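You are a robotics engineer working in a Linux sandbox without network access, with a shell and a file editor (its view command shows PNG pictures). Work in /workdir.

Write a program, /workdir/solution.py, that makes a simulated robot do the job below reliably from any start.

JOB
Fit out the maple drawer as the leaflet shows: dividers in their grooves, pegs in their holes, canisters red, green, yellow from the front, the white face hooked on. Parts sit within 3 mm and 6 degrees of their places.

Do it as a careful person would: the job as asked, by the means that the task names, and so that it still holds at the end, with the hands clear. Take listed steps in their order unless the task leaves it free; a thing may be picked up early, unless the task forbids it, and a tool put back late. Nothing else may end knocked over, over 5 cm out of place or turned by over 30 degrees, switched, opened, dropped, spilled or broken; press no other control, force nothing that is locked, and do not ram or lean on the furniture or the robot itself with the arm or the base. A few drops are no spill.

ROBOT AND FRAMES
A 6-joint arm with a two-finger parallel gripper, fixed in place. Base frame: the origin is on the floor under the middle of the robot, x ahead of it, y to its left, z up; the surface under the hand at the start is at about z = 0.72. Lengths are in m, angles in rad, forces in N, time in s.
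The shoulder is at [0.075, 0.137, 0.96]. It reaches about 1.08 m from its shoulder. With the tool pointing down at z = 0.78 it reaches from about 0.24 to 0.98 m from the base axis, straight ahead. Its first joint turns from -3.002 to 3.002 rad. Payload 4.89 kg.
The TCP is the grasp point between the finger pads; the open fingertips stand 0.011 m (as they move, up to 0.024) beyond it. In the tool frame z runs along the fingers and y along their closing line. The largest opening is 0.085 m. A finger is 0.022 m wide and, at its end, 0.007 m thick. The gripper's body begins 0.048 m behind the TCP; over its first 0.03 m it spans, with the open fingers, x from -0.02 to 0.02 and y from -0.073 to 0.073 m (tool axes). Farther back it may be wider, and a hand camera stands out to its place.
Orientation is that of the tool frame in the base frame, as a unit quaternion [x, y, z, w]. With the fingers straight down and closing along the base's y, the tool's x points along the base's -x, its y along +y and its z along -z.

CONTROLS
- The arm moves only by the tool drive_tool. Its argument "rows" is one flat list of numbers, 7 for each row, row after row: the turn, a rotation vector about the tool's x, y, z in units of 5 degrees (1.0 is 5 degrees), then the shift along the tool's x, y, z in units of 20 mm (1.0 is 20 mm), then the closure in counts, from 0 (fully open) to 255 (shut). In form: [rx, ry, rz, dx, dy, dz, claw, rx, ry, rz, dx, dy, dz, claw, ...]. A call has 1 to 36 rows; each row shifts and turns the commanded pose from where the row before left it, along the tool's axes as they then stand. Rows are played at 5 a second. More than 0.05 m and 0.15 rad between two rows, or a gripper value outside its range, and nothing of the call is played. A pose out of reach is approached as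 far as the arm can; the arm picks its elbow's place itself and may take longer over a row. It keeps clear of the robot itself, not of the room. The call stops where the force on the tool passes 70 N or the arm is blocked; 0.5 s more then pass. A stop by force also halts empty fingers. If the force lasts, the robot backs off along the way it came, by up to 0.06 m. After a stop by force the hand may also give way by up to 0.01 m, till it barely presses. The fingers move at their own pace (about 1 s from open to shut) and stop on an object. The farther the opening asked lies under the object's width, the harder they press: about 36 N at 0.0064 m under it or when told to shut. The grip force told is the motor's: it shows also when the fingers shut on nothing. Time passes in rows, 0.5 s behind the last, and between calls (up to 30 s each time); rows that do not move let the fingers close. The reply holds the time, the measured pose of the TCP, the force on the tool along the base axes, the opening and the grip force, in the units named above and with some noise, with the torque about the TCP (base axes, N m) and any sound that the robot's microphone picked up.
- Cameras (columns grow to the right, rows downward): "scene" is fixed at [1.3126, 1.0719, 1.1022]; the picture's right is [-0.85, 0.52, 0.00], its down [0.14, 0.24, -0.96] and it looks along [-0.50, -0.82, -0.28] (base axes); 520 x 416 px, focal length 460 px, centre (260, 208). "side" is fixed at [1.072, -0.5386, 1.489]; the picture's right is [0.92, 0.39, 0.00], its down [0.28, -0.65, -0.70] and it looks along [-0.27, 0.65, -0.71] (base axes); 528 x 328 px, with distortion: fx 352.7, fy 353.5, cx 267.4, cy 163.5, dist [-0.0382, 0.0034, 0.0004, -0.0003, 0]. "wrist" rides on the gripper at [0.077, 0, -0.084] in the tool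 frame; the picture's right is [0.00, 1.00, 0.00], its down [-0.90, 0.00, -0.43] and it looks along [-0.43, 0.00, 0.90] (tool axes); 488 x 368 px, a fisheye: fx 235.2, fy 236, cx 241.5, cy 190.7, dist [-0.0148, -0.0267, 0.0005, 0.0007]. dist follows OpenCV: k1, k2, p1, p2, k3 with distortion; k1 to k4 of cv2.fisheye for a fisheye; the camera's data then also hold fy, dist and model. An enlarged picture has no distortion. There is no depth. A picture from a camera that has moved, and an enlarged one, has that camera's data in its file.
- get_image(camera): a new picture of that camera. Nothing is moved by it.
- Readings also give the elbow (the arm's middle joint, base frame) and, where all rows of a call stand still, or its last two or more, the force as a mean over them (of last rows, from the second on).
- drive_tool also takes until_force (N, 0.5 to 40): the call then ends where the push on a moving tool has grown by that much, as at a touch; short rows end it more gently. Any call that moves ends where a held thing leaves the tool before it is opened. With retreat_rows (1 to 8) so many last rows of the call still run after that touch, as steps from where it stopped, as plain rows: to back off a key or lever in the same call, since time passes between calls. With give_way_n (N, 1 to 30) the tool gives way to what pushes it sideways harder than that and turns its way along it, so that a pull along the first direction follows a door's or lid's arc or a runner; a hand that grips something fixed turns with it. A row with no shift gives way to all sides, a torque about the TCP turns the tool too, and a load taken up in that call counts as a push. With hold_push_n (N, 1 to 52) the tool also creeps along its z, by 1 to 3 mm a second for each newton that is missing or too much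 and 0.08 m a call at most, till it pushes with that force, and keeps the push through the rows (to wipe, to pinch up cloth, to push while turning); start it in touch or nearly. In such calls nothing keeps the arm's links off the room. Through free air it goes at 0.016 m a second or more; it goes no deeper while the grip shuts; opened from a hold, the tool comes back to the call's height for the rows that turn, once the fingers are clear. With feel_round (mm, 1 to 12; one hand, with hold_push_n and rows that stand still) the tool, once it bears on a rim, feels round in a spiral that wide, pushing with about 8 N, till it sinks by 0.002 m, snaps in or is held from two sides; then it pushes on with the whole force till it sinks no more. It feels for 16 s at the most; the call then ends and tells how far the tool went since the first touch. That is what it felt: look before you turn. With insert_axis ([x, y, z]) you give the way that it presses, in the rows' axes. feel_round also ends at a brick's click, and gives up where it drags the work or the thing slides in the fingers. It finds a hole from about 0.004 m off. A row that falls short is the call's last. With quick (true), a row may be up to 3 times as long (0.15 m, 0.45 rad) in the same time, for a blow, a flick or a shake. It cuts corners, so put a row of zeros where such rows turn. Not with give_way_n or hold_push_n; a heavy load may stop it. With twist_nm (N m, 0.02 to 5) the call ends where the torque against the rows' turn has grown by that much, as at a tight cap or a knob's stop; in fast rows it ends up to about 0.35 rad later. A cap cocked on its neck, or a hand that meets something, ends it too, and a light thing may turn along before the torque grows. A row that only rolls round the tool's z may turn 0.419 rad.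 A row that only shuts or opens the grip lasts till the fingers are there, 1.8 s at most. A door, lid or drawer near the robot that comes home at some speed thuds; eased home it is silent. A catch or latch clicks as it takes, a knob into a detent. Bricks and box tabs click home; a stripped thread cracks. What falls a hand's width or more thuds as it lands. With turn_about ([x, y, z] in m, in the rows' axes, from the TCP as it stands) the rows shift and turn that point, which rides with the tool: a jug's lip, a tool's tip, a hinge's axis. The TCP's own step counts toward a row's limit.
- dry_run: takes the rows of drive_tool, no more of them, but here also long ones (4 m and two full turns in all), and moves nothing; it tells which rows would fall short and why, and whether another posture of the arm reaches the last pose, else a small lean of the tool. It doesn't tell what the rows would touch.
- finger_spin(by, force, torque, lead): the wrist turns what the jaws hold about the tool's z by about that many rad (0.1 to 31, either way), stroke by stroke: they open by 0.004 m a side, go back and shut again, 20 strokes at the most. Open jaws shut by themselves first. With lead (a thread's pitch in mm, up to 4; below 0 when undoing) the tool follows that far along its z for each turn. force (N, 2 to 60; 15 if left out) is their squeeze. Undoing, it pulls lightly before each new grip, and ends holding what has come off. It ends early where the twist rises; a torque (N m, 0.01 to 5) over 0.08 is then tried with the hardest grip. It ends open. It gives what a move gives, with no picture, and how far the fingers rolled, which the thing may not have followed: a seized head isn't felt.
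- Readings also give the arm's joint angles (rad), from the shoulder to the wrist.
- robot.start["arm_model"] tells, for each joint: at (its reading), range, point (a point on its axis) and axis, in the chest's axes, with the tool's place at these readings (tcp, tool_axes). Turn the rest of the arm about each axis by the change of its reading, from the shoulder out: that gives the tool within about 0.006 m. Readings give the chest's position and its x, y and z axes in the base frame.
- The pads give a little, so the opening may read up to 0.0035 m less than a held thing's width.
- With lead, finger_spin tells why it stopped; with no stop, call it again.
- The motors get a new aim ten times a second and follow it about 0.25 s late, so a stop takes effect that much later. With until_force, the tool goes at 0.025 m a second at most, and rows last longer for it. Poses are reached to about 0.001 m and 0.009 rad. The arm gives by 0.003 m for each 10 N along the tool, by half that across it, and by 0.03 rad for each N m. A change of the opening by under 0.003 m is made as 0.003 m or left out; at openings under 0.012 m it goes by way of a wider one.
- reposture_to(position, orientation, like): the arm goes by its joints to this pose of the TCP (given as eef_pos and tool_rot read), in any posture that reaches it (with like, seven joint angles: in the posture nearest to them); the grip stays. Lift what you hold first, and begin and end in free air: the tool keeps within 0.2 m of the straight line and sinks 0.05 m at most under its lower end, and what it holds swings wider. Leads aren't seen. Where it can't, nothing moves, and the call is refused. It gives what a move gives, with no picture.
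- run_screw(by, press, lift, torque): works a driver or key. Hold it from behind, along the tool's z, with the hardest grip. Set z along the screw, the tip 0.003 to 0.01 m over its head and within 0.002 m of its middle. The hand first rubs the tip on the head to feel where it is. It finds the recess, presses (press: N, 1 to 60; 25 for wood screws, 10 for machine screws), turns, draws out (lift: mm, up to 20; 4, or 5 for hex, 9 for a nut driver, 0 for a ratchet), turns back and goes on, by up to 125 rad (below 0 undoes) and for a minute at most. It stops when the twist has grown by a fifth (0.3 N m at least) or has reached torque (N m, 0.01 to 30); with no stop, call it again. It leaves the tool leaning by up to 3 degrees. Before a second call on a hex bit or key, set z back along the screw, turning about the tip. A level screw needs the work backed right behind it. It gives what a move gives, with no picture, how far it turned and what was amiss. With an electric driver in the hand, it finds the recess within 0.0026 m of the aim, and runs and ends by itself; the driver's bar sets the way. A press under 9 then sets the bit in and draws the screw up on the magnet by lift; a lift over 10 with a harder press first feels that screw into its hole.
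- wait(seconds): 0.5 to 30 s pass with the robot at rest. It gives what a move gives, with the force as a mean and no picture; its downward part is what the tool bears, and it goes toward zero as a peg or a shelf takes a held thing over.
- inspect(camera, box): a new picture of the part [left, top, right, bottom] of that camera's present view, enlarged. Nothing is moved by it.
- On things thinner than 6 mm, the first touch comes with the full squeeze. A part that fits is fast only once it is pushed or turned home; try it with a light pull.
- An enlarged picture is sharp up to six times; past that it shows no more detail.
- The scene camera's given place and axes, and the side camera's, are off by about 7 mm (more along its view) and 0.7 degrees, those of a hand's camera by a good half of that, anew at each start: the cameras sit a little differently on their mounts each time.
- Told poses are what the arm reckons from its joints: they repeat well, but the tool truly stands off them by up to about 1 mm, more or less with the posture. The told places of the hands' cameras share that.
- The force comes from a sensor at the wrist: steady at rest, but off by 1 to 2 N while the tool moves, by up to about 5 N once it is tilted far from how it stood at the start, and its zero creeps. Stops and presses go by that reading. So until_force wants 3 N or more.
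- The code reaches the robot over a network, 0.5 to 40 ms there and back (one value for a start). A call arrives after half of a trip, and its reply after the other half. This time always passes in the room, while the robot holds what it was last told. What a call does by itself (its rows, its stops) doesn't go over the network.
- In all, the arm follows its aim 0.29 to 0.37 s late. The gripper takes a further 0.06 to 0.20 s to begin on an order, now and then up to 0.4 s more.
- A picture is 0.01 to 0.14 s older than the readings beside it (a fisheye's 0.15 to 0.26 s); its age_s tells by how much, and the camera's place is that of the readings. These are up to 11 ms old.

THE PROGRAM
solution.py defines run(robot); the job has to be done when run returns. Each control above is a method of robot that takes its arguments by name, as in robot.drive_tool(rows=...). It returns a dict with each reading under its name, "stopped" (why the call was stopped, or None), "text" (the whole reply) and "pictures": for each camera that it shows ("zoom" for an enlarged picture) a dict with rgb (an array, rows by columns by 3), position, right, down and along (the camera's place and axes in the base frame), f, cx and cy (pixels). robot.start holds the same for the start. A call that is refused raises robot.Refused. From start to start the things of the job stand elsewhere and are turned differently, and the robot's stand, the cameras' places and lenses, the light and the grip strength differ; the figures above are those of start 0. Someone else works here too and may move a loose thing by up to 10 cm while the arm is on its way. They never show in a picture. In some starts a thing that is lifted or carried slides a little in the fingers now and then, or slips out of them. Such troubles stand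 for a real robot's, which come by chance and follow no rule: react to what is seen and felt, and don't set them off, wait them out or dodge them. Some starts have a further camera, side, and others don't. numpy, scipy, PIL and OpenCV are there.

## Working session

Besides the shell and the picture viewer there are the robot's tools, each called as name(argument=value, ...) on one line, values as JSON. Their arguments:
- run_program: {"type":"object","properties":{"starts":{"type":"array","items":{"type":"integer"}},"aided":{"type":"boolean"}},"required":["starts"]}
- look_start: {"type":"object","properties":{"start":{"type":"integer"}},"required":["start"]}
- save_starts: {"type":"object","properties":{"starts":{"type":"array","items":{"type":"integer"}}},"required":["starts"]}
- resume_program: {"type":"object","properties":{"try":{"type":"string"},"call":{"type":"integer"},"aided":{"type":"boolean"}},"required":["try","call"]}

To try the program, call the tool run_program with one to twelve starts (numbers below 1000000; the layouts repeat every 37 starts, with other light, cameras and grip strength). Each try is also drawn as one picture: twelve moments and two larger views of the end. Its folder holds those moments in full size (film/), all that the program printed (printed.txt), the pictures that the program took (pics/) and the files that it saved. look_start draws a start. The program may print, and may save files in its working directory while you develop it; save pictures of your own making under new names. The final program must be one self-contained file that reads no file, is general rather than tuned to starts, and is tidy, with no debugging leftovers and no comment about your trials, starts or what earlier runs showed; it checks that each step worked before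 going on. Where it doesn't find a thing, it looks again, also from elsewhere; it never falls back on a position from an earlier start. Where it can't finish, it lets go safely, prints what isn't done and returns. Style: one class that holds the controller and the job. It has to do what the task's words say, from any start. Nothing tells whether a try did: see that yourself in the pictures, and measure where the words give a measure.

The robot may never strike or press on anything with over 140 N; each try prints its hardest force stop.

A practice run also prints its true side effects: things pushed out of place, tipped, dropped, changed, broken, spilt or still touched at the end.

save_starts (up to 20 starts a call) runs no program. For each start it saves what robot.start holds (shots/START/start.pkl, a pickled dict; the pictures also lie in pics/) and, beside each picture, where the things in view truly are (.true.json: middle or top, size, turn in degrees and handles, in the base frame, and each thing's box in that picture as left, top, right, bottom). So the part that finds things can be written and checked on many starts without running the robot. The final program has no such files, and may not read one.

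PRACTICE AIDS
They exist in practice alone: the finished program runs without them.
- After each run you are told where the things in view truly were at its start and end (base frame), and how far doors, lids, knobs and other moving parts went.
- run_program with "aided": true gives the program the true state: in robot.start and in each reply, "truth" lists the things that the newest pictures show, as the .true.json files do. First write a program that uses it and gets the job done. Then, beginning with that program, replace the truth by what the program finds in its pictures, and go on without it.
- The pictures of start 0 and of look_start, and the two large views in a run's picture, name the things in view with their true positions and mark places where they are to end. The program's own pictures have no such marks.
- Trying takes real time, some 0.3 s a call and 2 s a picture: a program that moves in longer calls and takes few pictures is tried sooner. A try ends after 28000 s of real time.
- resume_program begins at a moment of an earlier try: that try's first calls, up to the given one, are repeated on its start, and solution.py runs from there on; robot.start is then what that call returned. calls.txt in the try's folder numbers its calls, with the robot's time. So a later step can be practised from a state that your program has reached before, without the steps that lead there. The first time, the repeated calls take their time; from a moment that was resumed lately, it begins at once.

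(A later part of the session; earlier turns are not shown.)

run_program(starts=[102,103,104,105,106,107,109,113,115,116,117,118])

```text
start 102: the program ran to its end; ended at 490 s after 314 calls; force stops 0; side effects: none; picture: runs/054_start102/film.png
truly, at the start (base frame, m): long notched divider middle [0.858, -0.133, 0.748], turned 89.0 degrees; long plain divider middle [0.859, -0.093, 0.748], turned 89.0 degrees; long plain divider middle [0.857, -0.173, 0.748], turned 89.0 degrees; short notched divider middle [0.856, -0.253, 0.748], turned 89.0 degrees; short notched divider middle [0.856, -0.213, 0.748], turned 89.0 degrees; walnut cup peg middle [0.66, -0.248, 0.759], turned 64.0 degrees; walnut cup peg middle [0.616, -0.227, 0.759], turned 64.0 degrees; walnut cup peg middle [0.684, -0.198, 0.759], turned 64.0 degrees; walnut cup peg middle [0.64, -0.177, 0.759], turned 64.0 degrees; walnut cup peg middle [0.707, -0.149, 0.759], turned 64.0 degrees; walnut cup peg middle [0.664, -0.128, 0.759], turned 64.0 degrees; red canister middle [0.751, 0.571, 0.754], turned 83.0 degrees; green canister middle [0.541, 0.569, 0.754], turned -83.0 degrees; yellow canister middle [0.866, 0.576, 0.754], turned 70.0 degrees; white drawer face middle [0.747, 0.479, 0.771], turned 180.0 degrees; leaflet middle [0.46, 0.136, 0.853], turned 91.0 degrees
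truly, at the end (base frame, m): long notched divider middle [0.766, 0.088, 0.75], turned 90.0 degrees; long plain divider middle [0.766, 0.154, 0.75], turned 90.0 degrees; long plain divider middle [0.766, 0.217, 0.75], turned 90.0 degrees; short notched divider middle [0.8, 0.088, 0.75], turned 180.0 degrees; short notched divider middle [0.732, 0.087, 0.75], turned 180.0 degrees; walnut cup peg middle [0.704, 0.303, 0.763], turned 90.0 degrees; walnut cup peg middle [0.766, 0.249, 0.763], turned 90.0 degrees; walnut cup peg middle [0.704, 0.249, 0.763], turned 90.0 degrees; walnut cup peg middle [0.827, 0.304, 0.763], turned 91.0 degrees; walnut cup peg middle [0.766, 0.304, 0.763], turned 90.0 degrees; walnut cup peg middle [0.828, 0.249, 0.763], turned 90.0 degrees; red canister middle [0.832, 0.185, 0.762], turned 90.0 degrees; green canister middle [0.765, 0.185, 0.762], turned -90.0 degrees; yellow canister middle [0.701, 0.185, 0.762], turned 90.0 degrees; white drawer face middle [0.891, 0.181, 0.768], turned 90.0 degrees; maple drawer box middle [0.765, 0.18, 0.759], turned 90.0 degrees
The drawer is fitted out.

END t490 real 778 done xxxxxxxxxxxxxxx

start 103: the program ran to its end; ended at 1331 s after 730 calls; force stops 0; side effects: none; picture: runs/054_start103/film.png
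truly, at the start (base frame, m): long notched divider middle [0.892, -0.114, 0.748], turned 120.0 degrees; long plain divider middle [0.872, -0.079, 0.748], turned 120.0 degrees; long plain divider middle [0.912, -0.149, 0.748], turned 120.0 degrees; short notched divider middle [0.952, -0.218, 0.748], turned 120.0 degrees; short notched divider middle [0.932, -0.183, 0.748], turned 120.0 degrees; walnut cup peg middle [0.695, -0.236, 0.759], turned 76.0 degrees; walnut cup peg middle [0.648, -0.225, 0.759], turned 76.0 degrees; walnut cup peg middle [0.708, -0.182, 0.759], turned 76.0 degrees; walnut cup peg middle [0.661, -0.171, 0.759], turned 76.0 degrees; walnut cup peg middle [0.721, -0.129, 0.759], turned 76.0 degrees; walnut cup peg middle [0.674, -0.118, 0.759], turned 76.0 degrees; red canister middle [0.774, 0.496, 0.754], turned 85.0 degrees; green canister middle [0.662, 0.516, 0.754], turned -135.0 degrees; yellow canister middle [0.888, 0.55, 0.754], turned 86.0 degrees; white drawer face middle [0.783, 0.407, 0.771], turned 178.0 degrees; white tube bulb middle [0.695, -0.46, 0.775], turned 90.0 degrees
truly, at the end (base frame, m): long notched divider middle [0.818, 0.087, 0.75], turned 90.0 degrees; long plain divider middle [0.818, 0.154, 0.75], turned 90.0 degrees; long plain divider middle [0.817, 0.217, 0.75], turned 90.0 degrees; short notched divider middle [0.852, 0.087, 0.75], turned -179.0 degrees; short notched divider middle [0.785, 0.087, 0.75], turned -180.0 degrees; walnut cup peg middle [0.756, 0.303, 0.763], turned 124.0 degrees; walnut cup peg middle [0.818, 0.249, 0.763], turned 123.0 degrees; walnut cup peg middle [0.756, 0.249, 0.763], turned 124.0 degrees; walnut cup peg middle [0.879, 0.303, 0.763], turned 124.0 degrees;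 walnut cup peg middle [0.818, 0.303, 0.763], turned -11.0 degrees; walnut cup peg middle [0.88, 0.25, 0.763], turned 102.0 degrees; red canister middle [0.885, 0.187, 0.762], turned 90.0 degrees; green canister middle [0.818, 0.186, 0.762], turned -89.0 degrees; yellow canister middle [0.753, 0.185, 0.762], turned 91.0 degrees; white drawer face middle [0.944, 0.181, 0.767], turned 90.0 degrees; maple drawer box middle [0.818, 0.18, 0.759], turned 90.0 degrees
peg 4: the fingers did not shut on the peg 4
The drawer is fitted out.

END t1331 real 2256 done xxxxxxxxxxxxxxx

start 104: the program ran to its end; ended at 485 s after 319 calls; force stops 0; side effects: none; picture: runs/054_start104/film.png
truly, at the start (base frame, m): long notched divider middle [0.843, -0.039, 0.748], turned 72.0 degrees; long plain divider middle [0.855, -0.001, 0.748], turned 72.0 degrees; long plain divider middle [0.83, -0.077, 0.748], turned 72.0 degrees; short notched divider middle [0.806, -0.154, 0.748], turned 72.0 degrees; short notched divider middle [0.818, -0.116, 0.748], turned 72.0 degrees; walnut cup peg middle [0.588, -0.054, 0.759], turned 97.0 degrees; walnut cup peg middle [0.54, -0.06, 0.759], turned 97.0 degrees; walnut cup peg middle [0.581, 0.0, 0.759], turned 97.0 degrees; walnut cup peg middle [0.534, -0.005, 0.759], turned 97.0 degrees; walnut cup peg middle [0.575, 0.055, 0.759], turned 97.0 degrees; walnut cup peg middle [0.527, 0.049, 0.759], turned 97.0 degrees; red canister middle [0.757, 0.637, 0.754], turned 120.0 degrees; green canister middle [0.596, 0.595, 0.754], turned 107.0 degrees; yellow canister middle [0.856, 0.59, 0.754], turned -112.0 degrees; white drawer face middle [0.734, 0.475, 0.771], turned -168.0 degrees; peg block middle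 [0.558, -0.002, 0.728], turned 97.0 degrees
truly, at the end (base frame, m): long notched divider middle [0.766, 0.137, 0.75], turned 90.0 degrees; long plain divider middle [0.766, 0.203, 0.75], turned 90.0 degrees; long plain divider middle [0.766, 0.267, 0.75], turned 90.0 degrees; short notched divider middle [0.8, 0.137, 0.75], turned -180.0 degrees; short notched divider middle [0.732, 0.138, 0.75], turned -180.0 degrees; walnut cup peg middle [0.704, 0.353, 0.763], turned 120.0 degrees; walnut cup peg middle [0.766, 0.299, 0.763], turned 120.0 degrees; walnut cup peg middle [0.704, 0.299, 0.763], turned 120.0 degrees; walnut cup peg middle [0.828, 0.353, 0.763], turned 120.0 degrees; walnut cup peg middle [0.766, 0.353, 0.763], turned 89.0 degrees; walnut cup peg middle [0.828, 0.299, 0.763], turned 89.0 degrees; red canister middle [0.832, 0.235, 0.762], turned 90.0 degrees; green canister middle [0.766, 0.236, 0.762], turned 90.0 degrees; yellow canister middle [0.701, 0.236, 0.762], turned -90.0 degrees; white drawer face middle [0.892, 0.23, 0.768], turned 90.0 degrees; maple drawer box middle [0.766, 0.23, 0.759], turned 90.0 degrees
The drawer is fitted out.

END t485 real 790 done xxxxxxxxxxxxxxx

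start 105: the program ran to its end; ended at 558 s after 353 calls; force stops 0; side effects: none; picture: runs/054_start105/film.png
truly, at the start (base frame, m): long notched divider middle [0.758, -0.029, 0.748], turned 99.0 degrees; long plain divider middle [0.752, 0.01, 0.748], turned 99.0 degrees; long plain divider middle [0.764, -0.069, 0.748], turned 99.0 degrees; short notched divider middle [0.776, -0.148, 0.748], turned 99.0 degrees; short notched divider middle [0.77, -0.109, 0.748], turned 99.0 degrees; walnut cup peg middle [0.603, -0.043, 0.759], turned 98.0 degrees; walnut cup peg middle [0.556, -0.05, 0.759], turned 98.0 degrees; walnut cup peg middle [0.595, 0.012, 0.759], turned 98.0 degrees; walnut cup peg middle [0.547, 0.005, 0.759], turned 98.0 degrees; walnut cup peg middle [0.587, 0.066, 0.759], turned 98.0 degrees; walnut cup peg middle [0.539, 0.059, 0.759], turned 98.0 degrees; red canister middle [0.704, 0.665, 0.754], turned 77.0 degrees; green canister middle [0.575, 0.654, 0.754], turned -24.0 degrees; yellow canister middle [0.825, 0.652, 0.754], turned 145.0 degrees; white drawer face middle [0.712, 0.539, 0.771], turned -172.0 degrees; peg block middle [0.571, 0.008, 0.728], turned 98.0 degrees
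truly, at the end (base frame, m): long notched divider middle [0.716, 0.188, 0.75], turned 90.0 degrees; long plain divider middle [0.716, 0.254, 0.75], turned 90.0 degrees; long plain divider middle [0.716, 0.316, 0.75], turned 90.0 degrees; short notched divider middle [0.75, 0.187, 0.75], turned -180.0 degrees; short notched divider middle [0.682, 0.187, 0.75], turned 180.0 degrees; walnut cup peg middle [0.654, 0.403, 0.763], turned 121.0 degrees; walnut cup peg middle [0.716, 0.349, 0.763], turned 121.0 degrees; walnut cup peg middle [0.654, 0.349, 0.763], turned 121.0 degrees; walnut cup peg middle [0.777, 0.403, 0.763], turned 121.0 degrees; walnut cup peg middle [0.716, 0.403, 0.763], turned 91.0 degrees; walnut cup peg middle [0.778, 0.349, 0.763], turned 102.0 degrees; red canister middle [0.782, 0.285, 0.762], turned 90.0 degrees; green canister middle [0.717, 0.285, 0.762], turned -90.0 degrees; yellow canister middle [0.65, 0.285, 0.762], turned 90.0 degrees; white drawer face middle [0.842, 0.28, 0.767], turned 90.0 degrees; maple drawer box middle [0.716, 0.28, 0.759], turned 90.0 degrees
long notched divider: the long notched divider slipped out of the fingers
second plain divider: the second plain divider slipped out of the fingers
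The drawer is fitted out.

END t558 real 901 done xxxxxxxxxxxxxxx

start 106: the program ran to its end; ended at 476 s after 311 calls; force stops 0; side effects: none; picture: runs/054_start106/film.png
truly, at the start (base frame, m): long notched divider middle [0.823, -0.048, 0.748], turned 82.0 degrees; long plain divider middle [0.828, -0.009, 0.748], turned 82.0 degrees; long plain divider middle [0.817, -0.088, 0.748], turned 82.0 degrees; short notched divider middle [0.807, -0.167, 0.748], turned 82.0 degrees; short notched divider middle [0.812, -0.128, 0.748], turned 82.0 degrees; walnut cup peg middle [0.676, -0.182, 0.759], turned 91.0 degrees; walnut cup peg middle [0.628, -0.182, 0.759], turned 91.0 degrees; walnut cup peg middle [0.675, -0.127, 0.759], turned 91.0 degrees; walnut cup peg middle [0.627, -0.128, 0.759], turned 91.0 degrees; walnut cup peg middle [0.674, -0.072, 0.759], turned 91.0 degrees; walnut cup peg middle [0.626, -0.073, 0.759], turned 91.0 degrees; red canister middle [0.768, 0.597, 0.754], turned -1.0 degrees; green canister middle [0.64, 0.609, 0.754], turned -131.0 degrees; yellow canister middle [0.861, 0.628, 0.754], turned 130.0 degrees; white drawer face middle [0.746, 0.474, 0.771], turned 168.0 degrees; leaflet middle [0.465, 0.144, 0.853], turned 84.0 degrees
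truly, at the end (base frame, m): long notched divider middle [0.765, 0.138, 0.75], turned 90.0 degrees; long plain divider middle [0.766, 0.204, 0.75], turned 90.0 degrees; long plain divider middle [0.766, 0.267, 0.75], turned 90.0 degrees; short notched divider middle [0.799, 0.139, 0.75], turned -180.0 degrees; short notched divider middle [0.732, 0.139, 0.75], turned 180.0 degrees; walnut cup peg middle [0.703, 0.353, 0.763], turned 121.0 degrees; walnut cup peg middle [0.766, 0.299, 0.763], turned 120.0 degrees; walnut cup peg middle [0.704, 0.299, 0.763], turned 121.0 degrees; walnut cup peg middle [0.828, 0.353, 0.763], turned 121.0 degrees; walnut cup peg middle [0.765, 0.353, 0.763], turned 121.0 degrees; walnut cup peg middle [0.828, 0.3, 0.763], turned 121.0 degrees; red canister middle [0.832, 0.235, 0.762], turned -90.0 degrees; green canister middle [0.767, 0.236, 0.762], turned -90.0 degrees; yellow canister middle [0.701, 0.235, 0.762], turned 90.0 degrees; white drawer face middle [0.891, 0.229, 0.768], turned 90.0 degrees; maple drawer box middle [0.766, 0.23, 0.759], turned 90.0 degrees
The drawer is fitted out.

END t476 real 786 done xxxxxxxxxxxxxxx

start 107: the program ran to its end; ended at 483 s after 316 calls; force stops 0; side effects: none; picture: runs/054_start107/film.png
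truly, at the start (base frame, m): long notched divider middle [0.761, -0.112, 0.748], turned 90.0 degrees; long plain divider middle [0.76, -0.072, 0.748], turned 90.0 degrees; long plain divider middle [0.761, -0.152, 0.748], turned 90.0 degrees; short notched divider middle [0.761, -0.232, 0.748], turned 90.0 degrees; short notched divider middle [0.761, -0.192, 0.748], turned 90.0 degrees; walnut cup peg middle [0.55, -0.151, 0.759], turned 95.0 degrees; walnut cup peg middle [0.502, -0.155, 0.759], turned 95.0 degrees; walnut cup peg middle [0.544, -0.096, 0.759], turned 95.0 degrees; walnut cup peg middle [0.497, -0.1, 0.759], turned 95.0 degrees; walnut cup peg middle [0.539, -0.041, 0.759], turned 95.0 degrees; walnut cup peg middle [0.491, -0.046, 0.759], turned 95.0 degrees; red canister middle [0.721, 0.528, 0.754], turned 152.0 degrees; green canister middle [0.589, 0.569, 0.754], turned 67.0 degrees; yellow canister middle [0.854, 0.55, 0.754], turned 77.0 degrees; white drawer face middle [0.708, 0.406, 0.771], turned -175.0 degrees; leaflet middle [0.392, 0.229, 0.853], turned 98.0 degrees
truly, at the end (base frame, m): long notched divider middle [0.715, 0.088, 0.75], turned 90.0 degrees; long plain divider middle [0.716, 0.154, 0.75], turned 90.0 degrees; long plain divider middle [0.716, 0.216, 0.75], turned 90.0 degrees; short notched divider middle [0.748, 0.089, 0.75], turned -180.0 degrees; short notched divider middle [0.681, 0.088, 0.75], turned -180.0 degrees; walnut cup peg middle [0.654, 0.303, 0.763], turned 119.0 degrees; walnut cup peg middle [0.716, 0.249, 0.763], turned 119.0 degrees; walnut cup peg middle [0.654, 0.249, 0.763], turned 119.0 degrees; walnut cup peg middle [0.777, 0.303, 0.763], turned 120.0 degrees; walnut cup peg middle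 [0.715, 0.303, 0.763], turned 119.0 degrees; walnut cup peg middle [0.777, 0.249, 0.763], turned 119.0 degrees; red canister middle [0.782, 0.186, 0.762], turned 90.0 degrees; green canister middle [0.717, 0.185, 0.762], turned 90.0 degrees; yellow canister middle [0.652, 0.185, 0.762], turned -90.0 degrees; white drawer face middle [0.841, 0.179, 0.768], turned 90.0 degrees; maple drawer box middle [0.715, 0.18, 0.759], turned 90.0 degrees
The drawer is fitted out.

END t483 real 855 done xxxxxxxxxxxxxxx

start 109: the program ran to its end; ended at 555 s after 366 calls; force stops 0; side effects: none; picture: runs/054_start109/film.png
truly, at the start (base frame, m): long notched divider middle [0.798, -0.201, 0.748], turned 79.0 degrees; long plain divider middle [0.806, -0.161, 0.748], turned 79.0 degrees; long plain divider middle [0.791, -0.24, 0.748], turned 79.0 degrees; short notched divider middle [0.776, -0.319, 0.748], turned 79.0 degrees; short notched divider middle [0.784, -0.279, 0.748], turned 79.0 degrees; walnut cup peg middle [0.616, -0.29, 0.759], turned 85.0 degrees; walnut cup peg middle [0.568, -0.286, 0.759], turned 85.0 degrees; walnut cup peg middle [0.621, -0.235, 0.759], turned 85.0 degrees; walnut cup peg middle [0.573, -0.231, 0.759], turned 85.0 degrees; walnut cup peg middle [0.626, -0.181, 0.759], turned 85.0 degrees; walnut cup peg middle [0.578, -0.176, 0.759], turned 85.0 degrees; red canister middle [0.717, 0.446, 0.754], turned 103.0 degrees; green canister middle [0.551, 0.454, 0.754], turned -85.0 degrees; yellow canister middle [0.857, 0.458, 0.754], turned 95.0 degrees; white drawer face middle [0.678, 0.34, 0.771], turned 174.0 degrees; leaflet middle [0.421, 0.033, 0.853], turned 87.0 degrees
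truly, at the end (base frame, m): long notched divider middle [0.716, -0.012, 0.75], turned 90.0 degrees; long plain divider middle [0.715, 0.054, 0.75], turned 90.0 degrees; long plain divider middle [0.716, 0.117, 0.75], turned 90.0 degrees; short notched divider middle [0.75, -0.013, 0.75], turned 180.0 degrees; short notched divider middle [0.682, -0.012, 0.75], turned -180.0 degrees; walnut cup peg middle [0.654, 0.203, 0.763], turned 120.0 degrees; walnut cup peg middle [0.716, 0.149, 0.763], turned 120.0 degrees; walnut cup peg middle [0.653, 0.149, 0.763], turned 120.0 degrees; walnut cup peg middle [0.778, 0.204, 0.763], turned 120.0 degrees; walnut cup peg middle [0.716, 0.203, 0.763], turned 120.0 degrees; walnut cup peg middle [0.778, 0.149, 0.763], turned 120.0 degrees; red canister middle [0.782, 0.085, 0.762], turned 90.0 degrees; green canister middle [0.715, 0.085, 0.762], turned -90.0 degrees; yellow canister middle [0.649, 0.086, 0.762], turned -90.0 degrees; white drawer face middle [0.841, 0.081, 0.768], turned 90.0 degrees; maple drawer box middle [0.715, 0.08, 0.759], turned 90.0 degrees
yellow canister: the yellow canister slipped out of the fingers
The drawer is fitted out.

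END t555 real 920 done xxxxxxxxxxxxxxx

start 113: the program ran to its end; ended at 707 s after 427 calls; force stops 0; side effects: none; picture: runs/054_start113/film.png
truly, at the start (base frame, m): long notched divider middle [0.906, -0.167, 0.748], turned 101.0 degrees; long plain divider middle [0.898, -0.128, 0.748], turned 101.0 degrees; long plain divider middle [0.914, -0.206, 0.748], turned 101.0 degrees; short notched divider middle [0.93, -0.285, 0.748], turned 101.0 degrees; short notched divider middle [0.922, -0.245, 0.748], turned 101.0 degrees; walnut cup peg middle [0.744, -0.343, 0.759], turned 77.0 degrees; walnut cup peg middle [0.697, -0.332, 0.759], turned 77.0 degrees; walnut cup peg middle [0.756, -0.289, 0.759], turned 77.0 degrees; walnut cup peg middle [0.709, -0.278, 0.759], turned 77.0 degrees; walnut cup peg middle [0.768, -0.235, 0.759], turned 77.0 degrees; walnut cup peg middle [0.721, -0.225, 0.759], turned 77.0 degrees; red canister middle [0.874, 0.489, 0.754], turned 94.0 degrees; green canister middle [0.777, 0.444, 0.754], turned 111.0 degrees; yellow canister middle [0.964, 0.437, 0.754], turned 104.0 degrees; white drawer face middle [0.831, 0.328, 0.771], turned -173.0 degrees; leaflet middle [0.566, 0.035, 0.853], turned 92.0 degrees
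truly, at the end (base frame, m): long notched divider middle [0.863, -0.013, 0.75], turned 90.0 degrees; long plain divider middle [0.865, 0.053, 0.75], turned 90.0 degrees; long plain divider middle [0.865, 0.116, 0.75], turned 90.0 degrees; short notched divider middle [0.897, -0.013, 0.75], turned 180.0 degrees; short notched divider middle [0.83, -0.012, 0.75], turned 180.0 degrees; walnut cup peg middle [0.803, 0.203, 0.763], turned 118.0 degrees; walnut cup peg middle [0.864, 0.148, 0.763], turned 118.0 degrees; walnut cup peg middle [0.803, 0.149, 0.763], turned 118.0 degrees; walnut cup peg middle [0.927, 0.202, 0.763], turned 118.0 degrees; walnut cup peg middle [0.865, 0.202, 0.763], turned 113.0 degrees; walnut cup peg middle [0.927, 0.149, 0.763], turned 123.0 degrees; red canister middle [0.93, 0.084, 0.762], turned 90.0 degrees; green canister middle [0.864, 0.085, 0.762], turned 90.0 degrees; yellow canister middle [0.8, 0.085, 0.762], turned 90.0 degrees; white drawer face middle [0.99, 0.08, 0.768], turned 90.0 degrees; maple drawer box middle [0.864, 0.08, 0.759], turned 90.0 degrees
first plain divider: the first plain divider slipped out of the fingers
front short divider: the front short divider has swung down in the fingers
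The drawer is fitted out.

END t707 real 1176 done xxxxxxxxxxxxxxx

start 115: the program ran to its end; ended at 473 s after 314 calls; force stops 0; side effects: none; picture: runs/054_start115/film.png
truly, at the start (base frame, m): long notched divider middle [0.807, -0.09, 0.748], turned 79.0 degrees; long plain divider middle [0.815, -0.051, 0.748], turned 79.0 degrees; long plain divider middle [0.8, -0.13, 0.748], turned 79.0 degrees; short notched divider middle [0.785, -0.208, 0.748], turned 79.0 degrees; short notched divider middle [0.792, -0.169, 0.748], turned 79.0 degrees; walnut cup peg middle [0.643, -0.166, 0.759], turned 117.0 degrees; walnut cup peg middle [0.6, -0.187, 0.759], turned 117.0 degrees; walnut cup peg middle [0.618, -0.117, 0.759], turned 117.0 degrees; walnut cup peg middle [0.575, -0.138, 0.759], turned 117.0 degrees; walnut cup peg middle [0.593, -0.068, 0.759], turned 117.0 degrees; walnut cup peg middle [0.55, -0.089, 0.759], turned 117.0 degrees; red canister middle [0.767, 0.571, 0.754], turned 123.0 degrees; green canister middle [0.626, 0.599, 0.754], turned 101.0 degrees; yellow canister middle [0.899, 0.594, 0.754], turned 94.0 degrees; white drawer face middle [0.75, 0.457, 0.771], turned -170.0 degrees; leaflet middle [0.431, 0.24, 0.853], turned 86.0 degrees
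truly, at the end (base frame, m): long notched divider middle [0.766, 0.087, 0.75], turned 90.0 degrees; long plain divider middle [0.766, 0.153, 0.75], turned 90.0 degrees; long plain divider middle [0.766, 0.216, 0.75], turned 90.0 degrees; short notched divider middle [0.8, 0.087, 0.75], turned 180.0 degrees; short notched divider middle [0.732, 0.088, 0.75], turned 180.0 degrees; walnut cup peg middle [0.704, 0.303, 0.763], turned 151.0 degrees; walnut cup peg middle [0.766, 0.249, 0.763], turned 151.0 degrees; walnut cup peg middle [0.703, 0.248, 0.763], turned 151.0 degrees; walnut cup peg middle [0.828, 0.303, 0.763], turned 151.0 degrees; walnut cup peg middle [0.766, 0.303, 0.763], turned 121.0 degrees; walnut cup peg middle [0.828, 0.249, 0.763], turned 151.0 degrees; red canister middle [0.832, 0.185, 0.762], turned 90.0 degrees; green canister middle [0.766, 0.185, 0.762], turned 91.0 degrees; yellow canister middle [0.7, 0.185, 0.762], turned 90.0 degrees; white drawer face middle [0.891, 0.181, 0.768], turned 90.0 degrees; maple drawer box middle [0.765, 0.18, 0.759], turned 90.0 degrees
The drawer is fitted out.

END t472 real 802 done xxxxxxxxxxxxxxx

start 116: the program ran to its end; ended at 480 s after 304 calls; force stops 0; side effects: none; picture: runs/054_start116/film.png
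truly, at the start (base frame, m): long notched divider middle [0.818, -0.219, 0.748], turned 106.0 degrees; long plain divider middle [0.807, -0.18, 0.748], turned 106.0 degrees; long plain divider middle [0.829, -0.257, 0.748], turned 106.0 degrees; short notched divider middle [0.851, -0.334, 0.748], turned 106.0 degrees; short notched divider middle [0.84, -0.296, 0.748], turned 106.0 degrees; walnut cup peg middle [0.669, -0.301, 0.759], turned 96.0 degrees; walnut cup peg middle [0.622, -0.306, 0.759], turned 96.0 degrees; walnut cup peg middle [0.664, -0.246, 0.759], turned 96.0 degrees; walnut cup peg middle [0.616, -0.251, 0.759], turned 96.0 degrees; walnut cup peg middle [0.659, -0.192, 0.759], turned 96.0 degrees; walnut cup peg middle [0.611, -0.196, 0.759], turned 96.0 degrees; red canister middle [0.768, 0.434, 0.754], turned 88.0 degrees; green canister middle [0.637, 0.474, 0.754], turned 150.0 degrees; yellow canister middle [0.897, 0.454, 0.754], turned 151.0 degrees; white drawer face middle [0.728, 0.343, 0.771], turned 174.0 degrees; peg block middle [0.64, -0.249, 0.728], turned 96.0 degrees
truly, at the end (base frame, m): long notched divider middle [0.765, -0.012, 0.75], turned 90.0 degrees; long plain divider middle [0.766, 0.054, 0.75], turned 90.0 degrees; long plain divider middle [0.766, 0.117, 0.75], turned 90.0 degrees; short notched divider middle [0.799, -0.013, 0.75], turned -180.0 degrees; short notched divider middle [0.731, -0.012, 0.75], turned -180.0 degrees; walnut cup peg middle [0.704, 0.203, 0.763], turned 121.0 degrees; walnut cup peg middle [0.765, 0.149, 0.763], turned 121.0 degrees; walnut cup peg middle [0.704, 0.149, 0.763], turned 121.0 degrees; walnut cup peg middle [0.828, 0.204, 0.763], turned 121.0 degrees; walnut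 cup peg middle [0.766, 0.204, 0.763], turned 121.0 degrees; walnut cup peg middle [0.828, 0.15, 0.763], turned 121.0 degrees; red canister middle [0.832, 0.085, 0.762], turned 90.0 degrees; green canister middle [0.766, 0.085, 0.762], turned 90.0 degrees; yellow canister middle [0.7, 0.085, 0.762], turned 90.0 degrees; white drawer face middle [0.891, 0.08, 0.768], turned 90.0 degrees; maple drawer box middle [0.765, 0.08, 0.759], turned 90.0 degrees
The drawer is fitted out.

END t480 real 784 done xxxxxxxxxxxxxxx

start 117: the program ran to its end; ended at 550 s after 354 calls; force stops 0; side effects: none; picture: runs/054_start117/film.png
truly, at the start (base frame, m): long notched divider middle [0.863, -0.187, 0.748], turned 82.0 degrees; long plain divider middle [0.868, -0.147, 0.748], turned 82.0 degrees; long plain divider middle [0.857, -0.226, 0.748], turned 82.0 degrees; short notched divider middle [0.847, -0.306, 0.748], turned 82.0 degrees; short notched divider middle [0.852, -0.266, 0.748], turned 82.0 degrees; walnut cup peg middle [0.705, -0.246, 0.759], turned 92.0 degrees; walnut cup peg middle [0.657, -0.248, 0.759], turned 92.0 degrees; walnut cup peg middle [0.703, -0.191, 0.759], turned 92.0 degrees; walnut cup peg middle [0.655, -0.193, 0.759], turned 92.0 degrees; walnut cup peg middle [0.701, -0.136, 0.759], turned 92.0 degrees; walnut cup peg middle [0.653, -0.138, 0.759], turned 92.0 degrees; red canister middle [0.821, 0.475, 0.754], turned 113.0 degrees; green canister middle [0.642, 0.423, 0.754], turned -41.0 degrees; yellow canister middle [0.963, 0.402, 0.754], turned 68.0 degrees; white drawer face middle [0.78, 0.309, 0.771], turned 179.0 degrees; leaflet middle [0.476, 0.045, 0.853], turned 88.0 degrees
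truly, at the end (base frame, m): long notched divider middle [0.815, -0.012, 0.75], turned 90.0 degrees; long plain divider middle [0.816, 0.055, 0.75], turned 90.0 degrees; long plain divider middle [0.816, 0.118, 0.75], turned 90.0 degrees; short notched divider middle [0.849, -0.012, 0.75], turned -180.0 degrees; short notched divider middle [0.781, -0.012, 0.75], turned -180.0 degrees; walnut cup peg middle [0.753, 0.204, 0.763], turned 123.0 degrees; walnut cup peg middle [0.815, 0.151, 0.763], turned 121.0 degrees; walnut cup peg middle [0.754, 0.15, 0.763], turned 121.0 degrees; walnut cup peg middle [0.877, 0.204, 0.763], turned 121.0 degrees; walnut cup peg middle [0.815, 0.204, 0.763], turned 121.0 degrees; walnut cup peg middle [0.877, 0.15, 0.763], turned 121.0 degrees; red canister middle [0.882, 0.086, 0.762], turned 90.0 degrees; green canister middle [0.816, 0.087, 0.762], turned -90.0 degrees; yellow canister middle [0.75, 0.086, 0.762], turned 90.0 degrees; white drawer face middle [0.941, 0.081, 0.768], turned 90.0 degrees; maple drawer box middle [0.815, 0.081, 0.759], turned 90.0 degrees
second plain divider: the second plain divider slipped out of the fingers
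second plain divider: the arm was stopped on its way (stopped in row 1: the held thing left the tool; the commThe drawer is fitted out.

END t550 real 946 done xxxxxxxxxxxxxxx

start 118: the program ran to its end; ended at 442 s after 302 calls; force stops 0; side effects: none; picture: runs/054_start118/film.png
truly, at the start (base frame, m): long notched divider middle [0.764, -0.145, 0.748], turned 69.0 degrees; long plain divider middle [0.778, -0.108, 0.748], turned 69.0 degrees; long plain divider middle [0.749, -0.183, 0.748], turned 69.0 degrees; short notched divider middle [0.721, -0.257, 0.748], turned 69.0 degrees; short notched divider middle [0.735, -0.22, 0.748], turned 69.0 degrees; walnut cup peg middle [0.572, -0.222, 0.759], turned 86.0 degrees; walnut cup peg middle [0.524, -0.219, 0.759], turned 86.0 degrees; walnut cup peg middle [0.576, -0.167, 0.759], turned 86.0 degrees; walnut cup peg middle [0.528, -0.164, 0.759], turned 86.0 degrees; walnut cup peg middle [0.58, -0.112, 0.759], turned 86.0 degrees; walnut cup peg middle [0.533, -0.109, 0.759], turned 86.0 degrees; red canister middle [0.713, 0.539, 0.754], turned 71.0 degrees; green canister middle [0.474, 0.507, 0.754], turned -66.0 degrees; yellow canister middle [0.826, 0.514, 0.754], turned 76.0 degrees; white drawer face middle [0.723, 0.376, 0.771], turned -167.0 degrees; leaflet middle [0.374, 0.034, 0.853], turned 88.0 degrees
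truly, at the end (base frame, m): long notched divider middle [0.715, 0.037, 0.75], turned 90.0 degrees; long plain divider middle [0.716, 0.103, 0.75], turned 90.0 degrees; long plain divider middle [0.716, 0.166, 0.75], turned 90.0 degrees; short notched divider middle [0.75, 0.037, 0.75], turned 180.0 degrees; short notched divider middle [0.681, 0.037, 0.75], turned 180.0 degrees; walnut cup peg middle [0.654, 0.253, 0.763], turned 120.0 degrees; walnut cup peg middle [0.715, 0.199, 0.763], turned 120.0 degrees; walnut cup peg middle [0.654, 0.199, 0.763], turned 120.0 degrees; walnut cup peg middle [0.778, 0.253, 0.763], turned 120.0 degrees; walnut cup peg middle [0.716, 0.253, 0.763], turned 120.0 degrees; walnut cup peg middle [0.778, 0.199, 0.763], turned 120.0 degrees; red canister middle [0.782, 0.136, 0.762], turned 90.0 degrees; green canister middle [0.716, 0.136, 0.762], turned -90.0 degrees; yellow canister middle [0.65, 0.136, 0.762], turned 90.0 degrees; white drawer face middle [0.841, 0.129, 0.768], turned 90.0 degrees; maple drawer box middle [0.715, 0.13, 0.759], turned 90.0 degrees
The drawer is fitted out.

END t442 real 728 done xxxxxxxxxxxxxxx
```

```bash
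cd /workdir && wc -l src/*.py && awk 'length>120' src/a_geometry.py src/b_class.py | head; cat build.py; ls runs | tail -20
```

```text
   744 src/a_geometry.py
  1364 src/b_class.py
    91 src/z_dev.py
  2199 total
import sys,pickle,zlib,base64
"""build.py [dev|planX.py] [RUN CALL]"""
src=open('/workdir/src/a_geometry.py').read()+open('/workdir/src/b_class.py').read()
if len(sys.argv)>1:
    src+=open('/workdir/src/z_dev.py').read()+('\ndef PLAN(job): job.run()\n' if sys.argv[1]=='dev' else '\n'+open(sys.argv[1]).read())
if len(sys.argv)>2:
    st=pickle.load(open(f'/workdir/runs/{sys.argv[2]}/states.pkl','rb'))[int(sys.argv[3])]
    src+='\nRESUME = (%s, %r)\n'%(sys.argv[3],base64.b64encode(zlib.compress(st)))
open('/workdir/solution.py','w').write(src); compile(src,'solution.py','exec')
052_start71
052_start94
052_start95
052_start96
052_start97
052_start98
052_start99
053_start96
054_start102
054_start103
054_start104
054_start105
054_start106
054_start107
054_start109
054_start113
054_start115
054_start116
054_start117
054_start118
```

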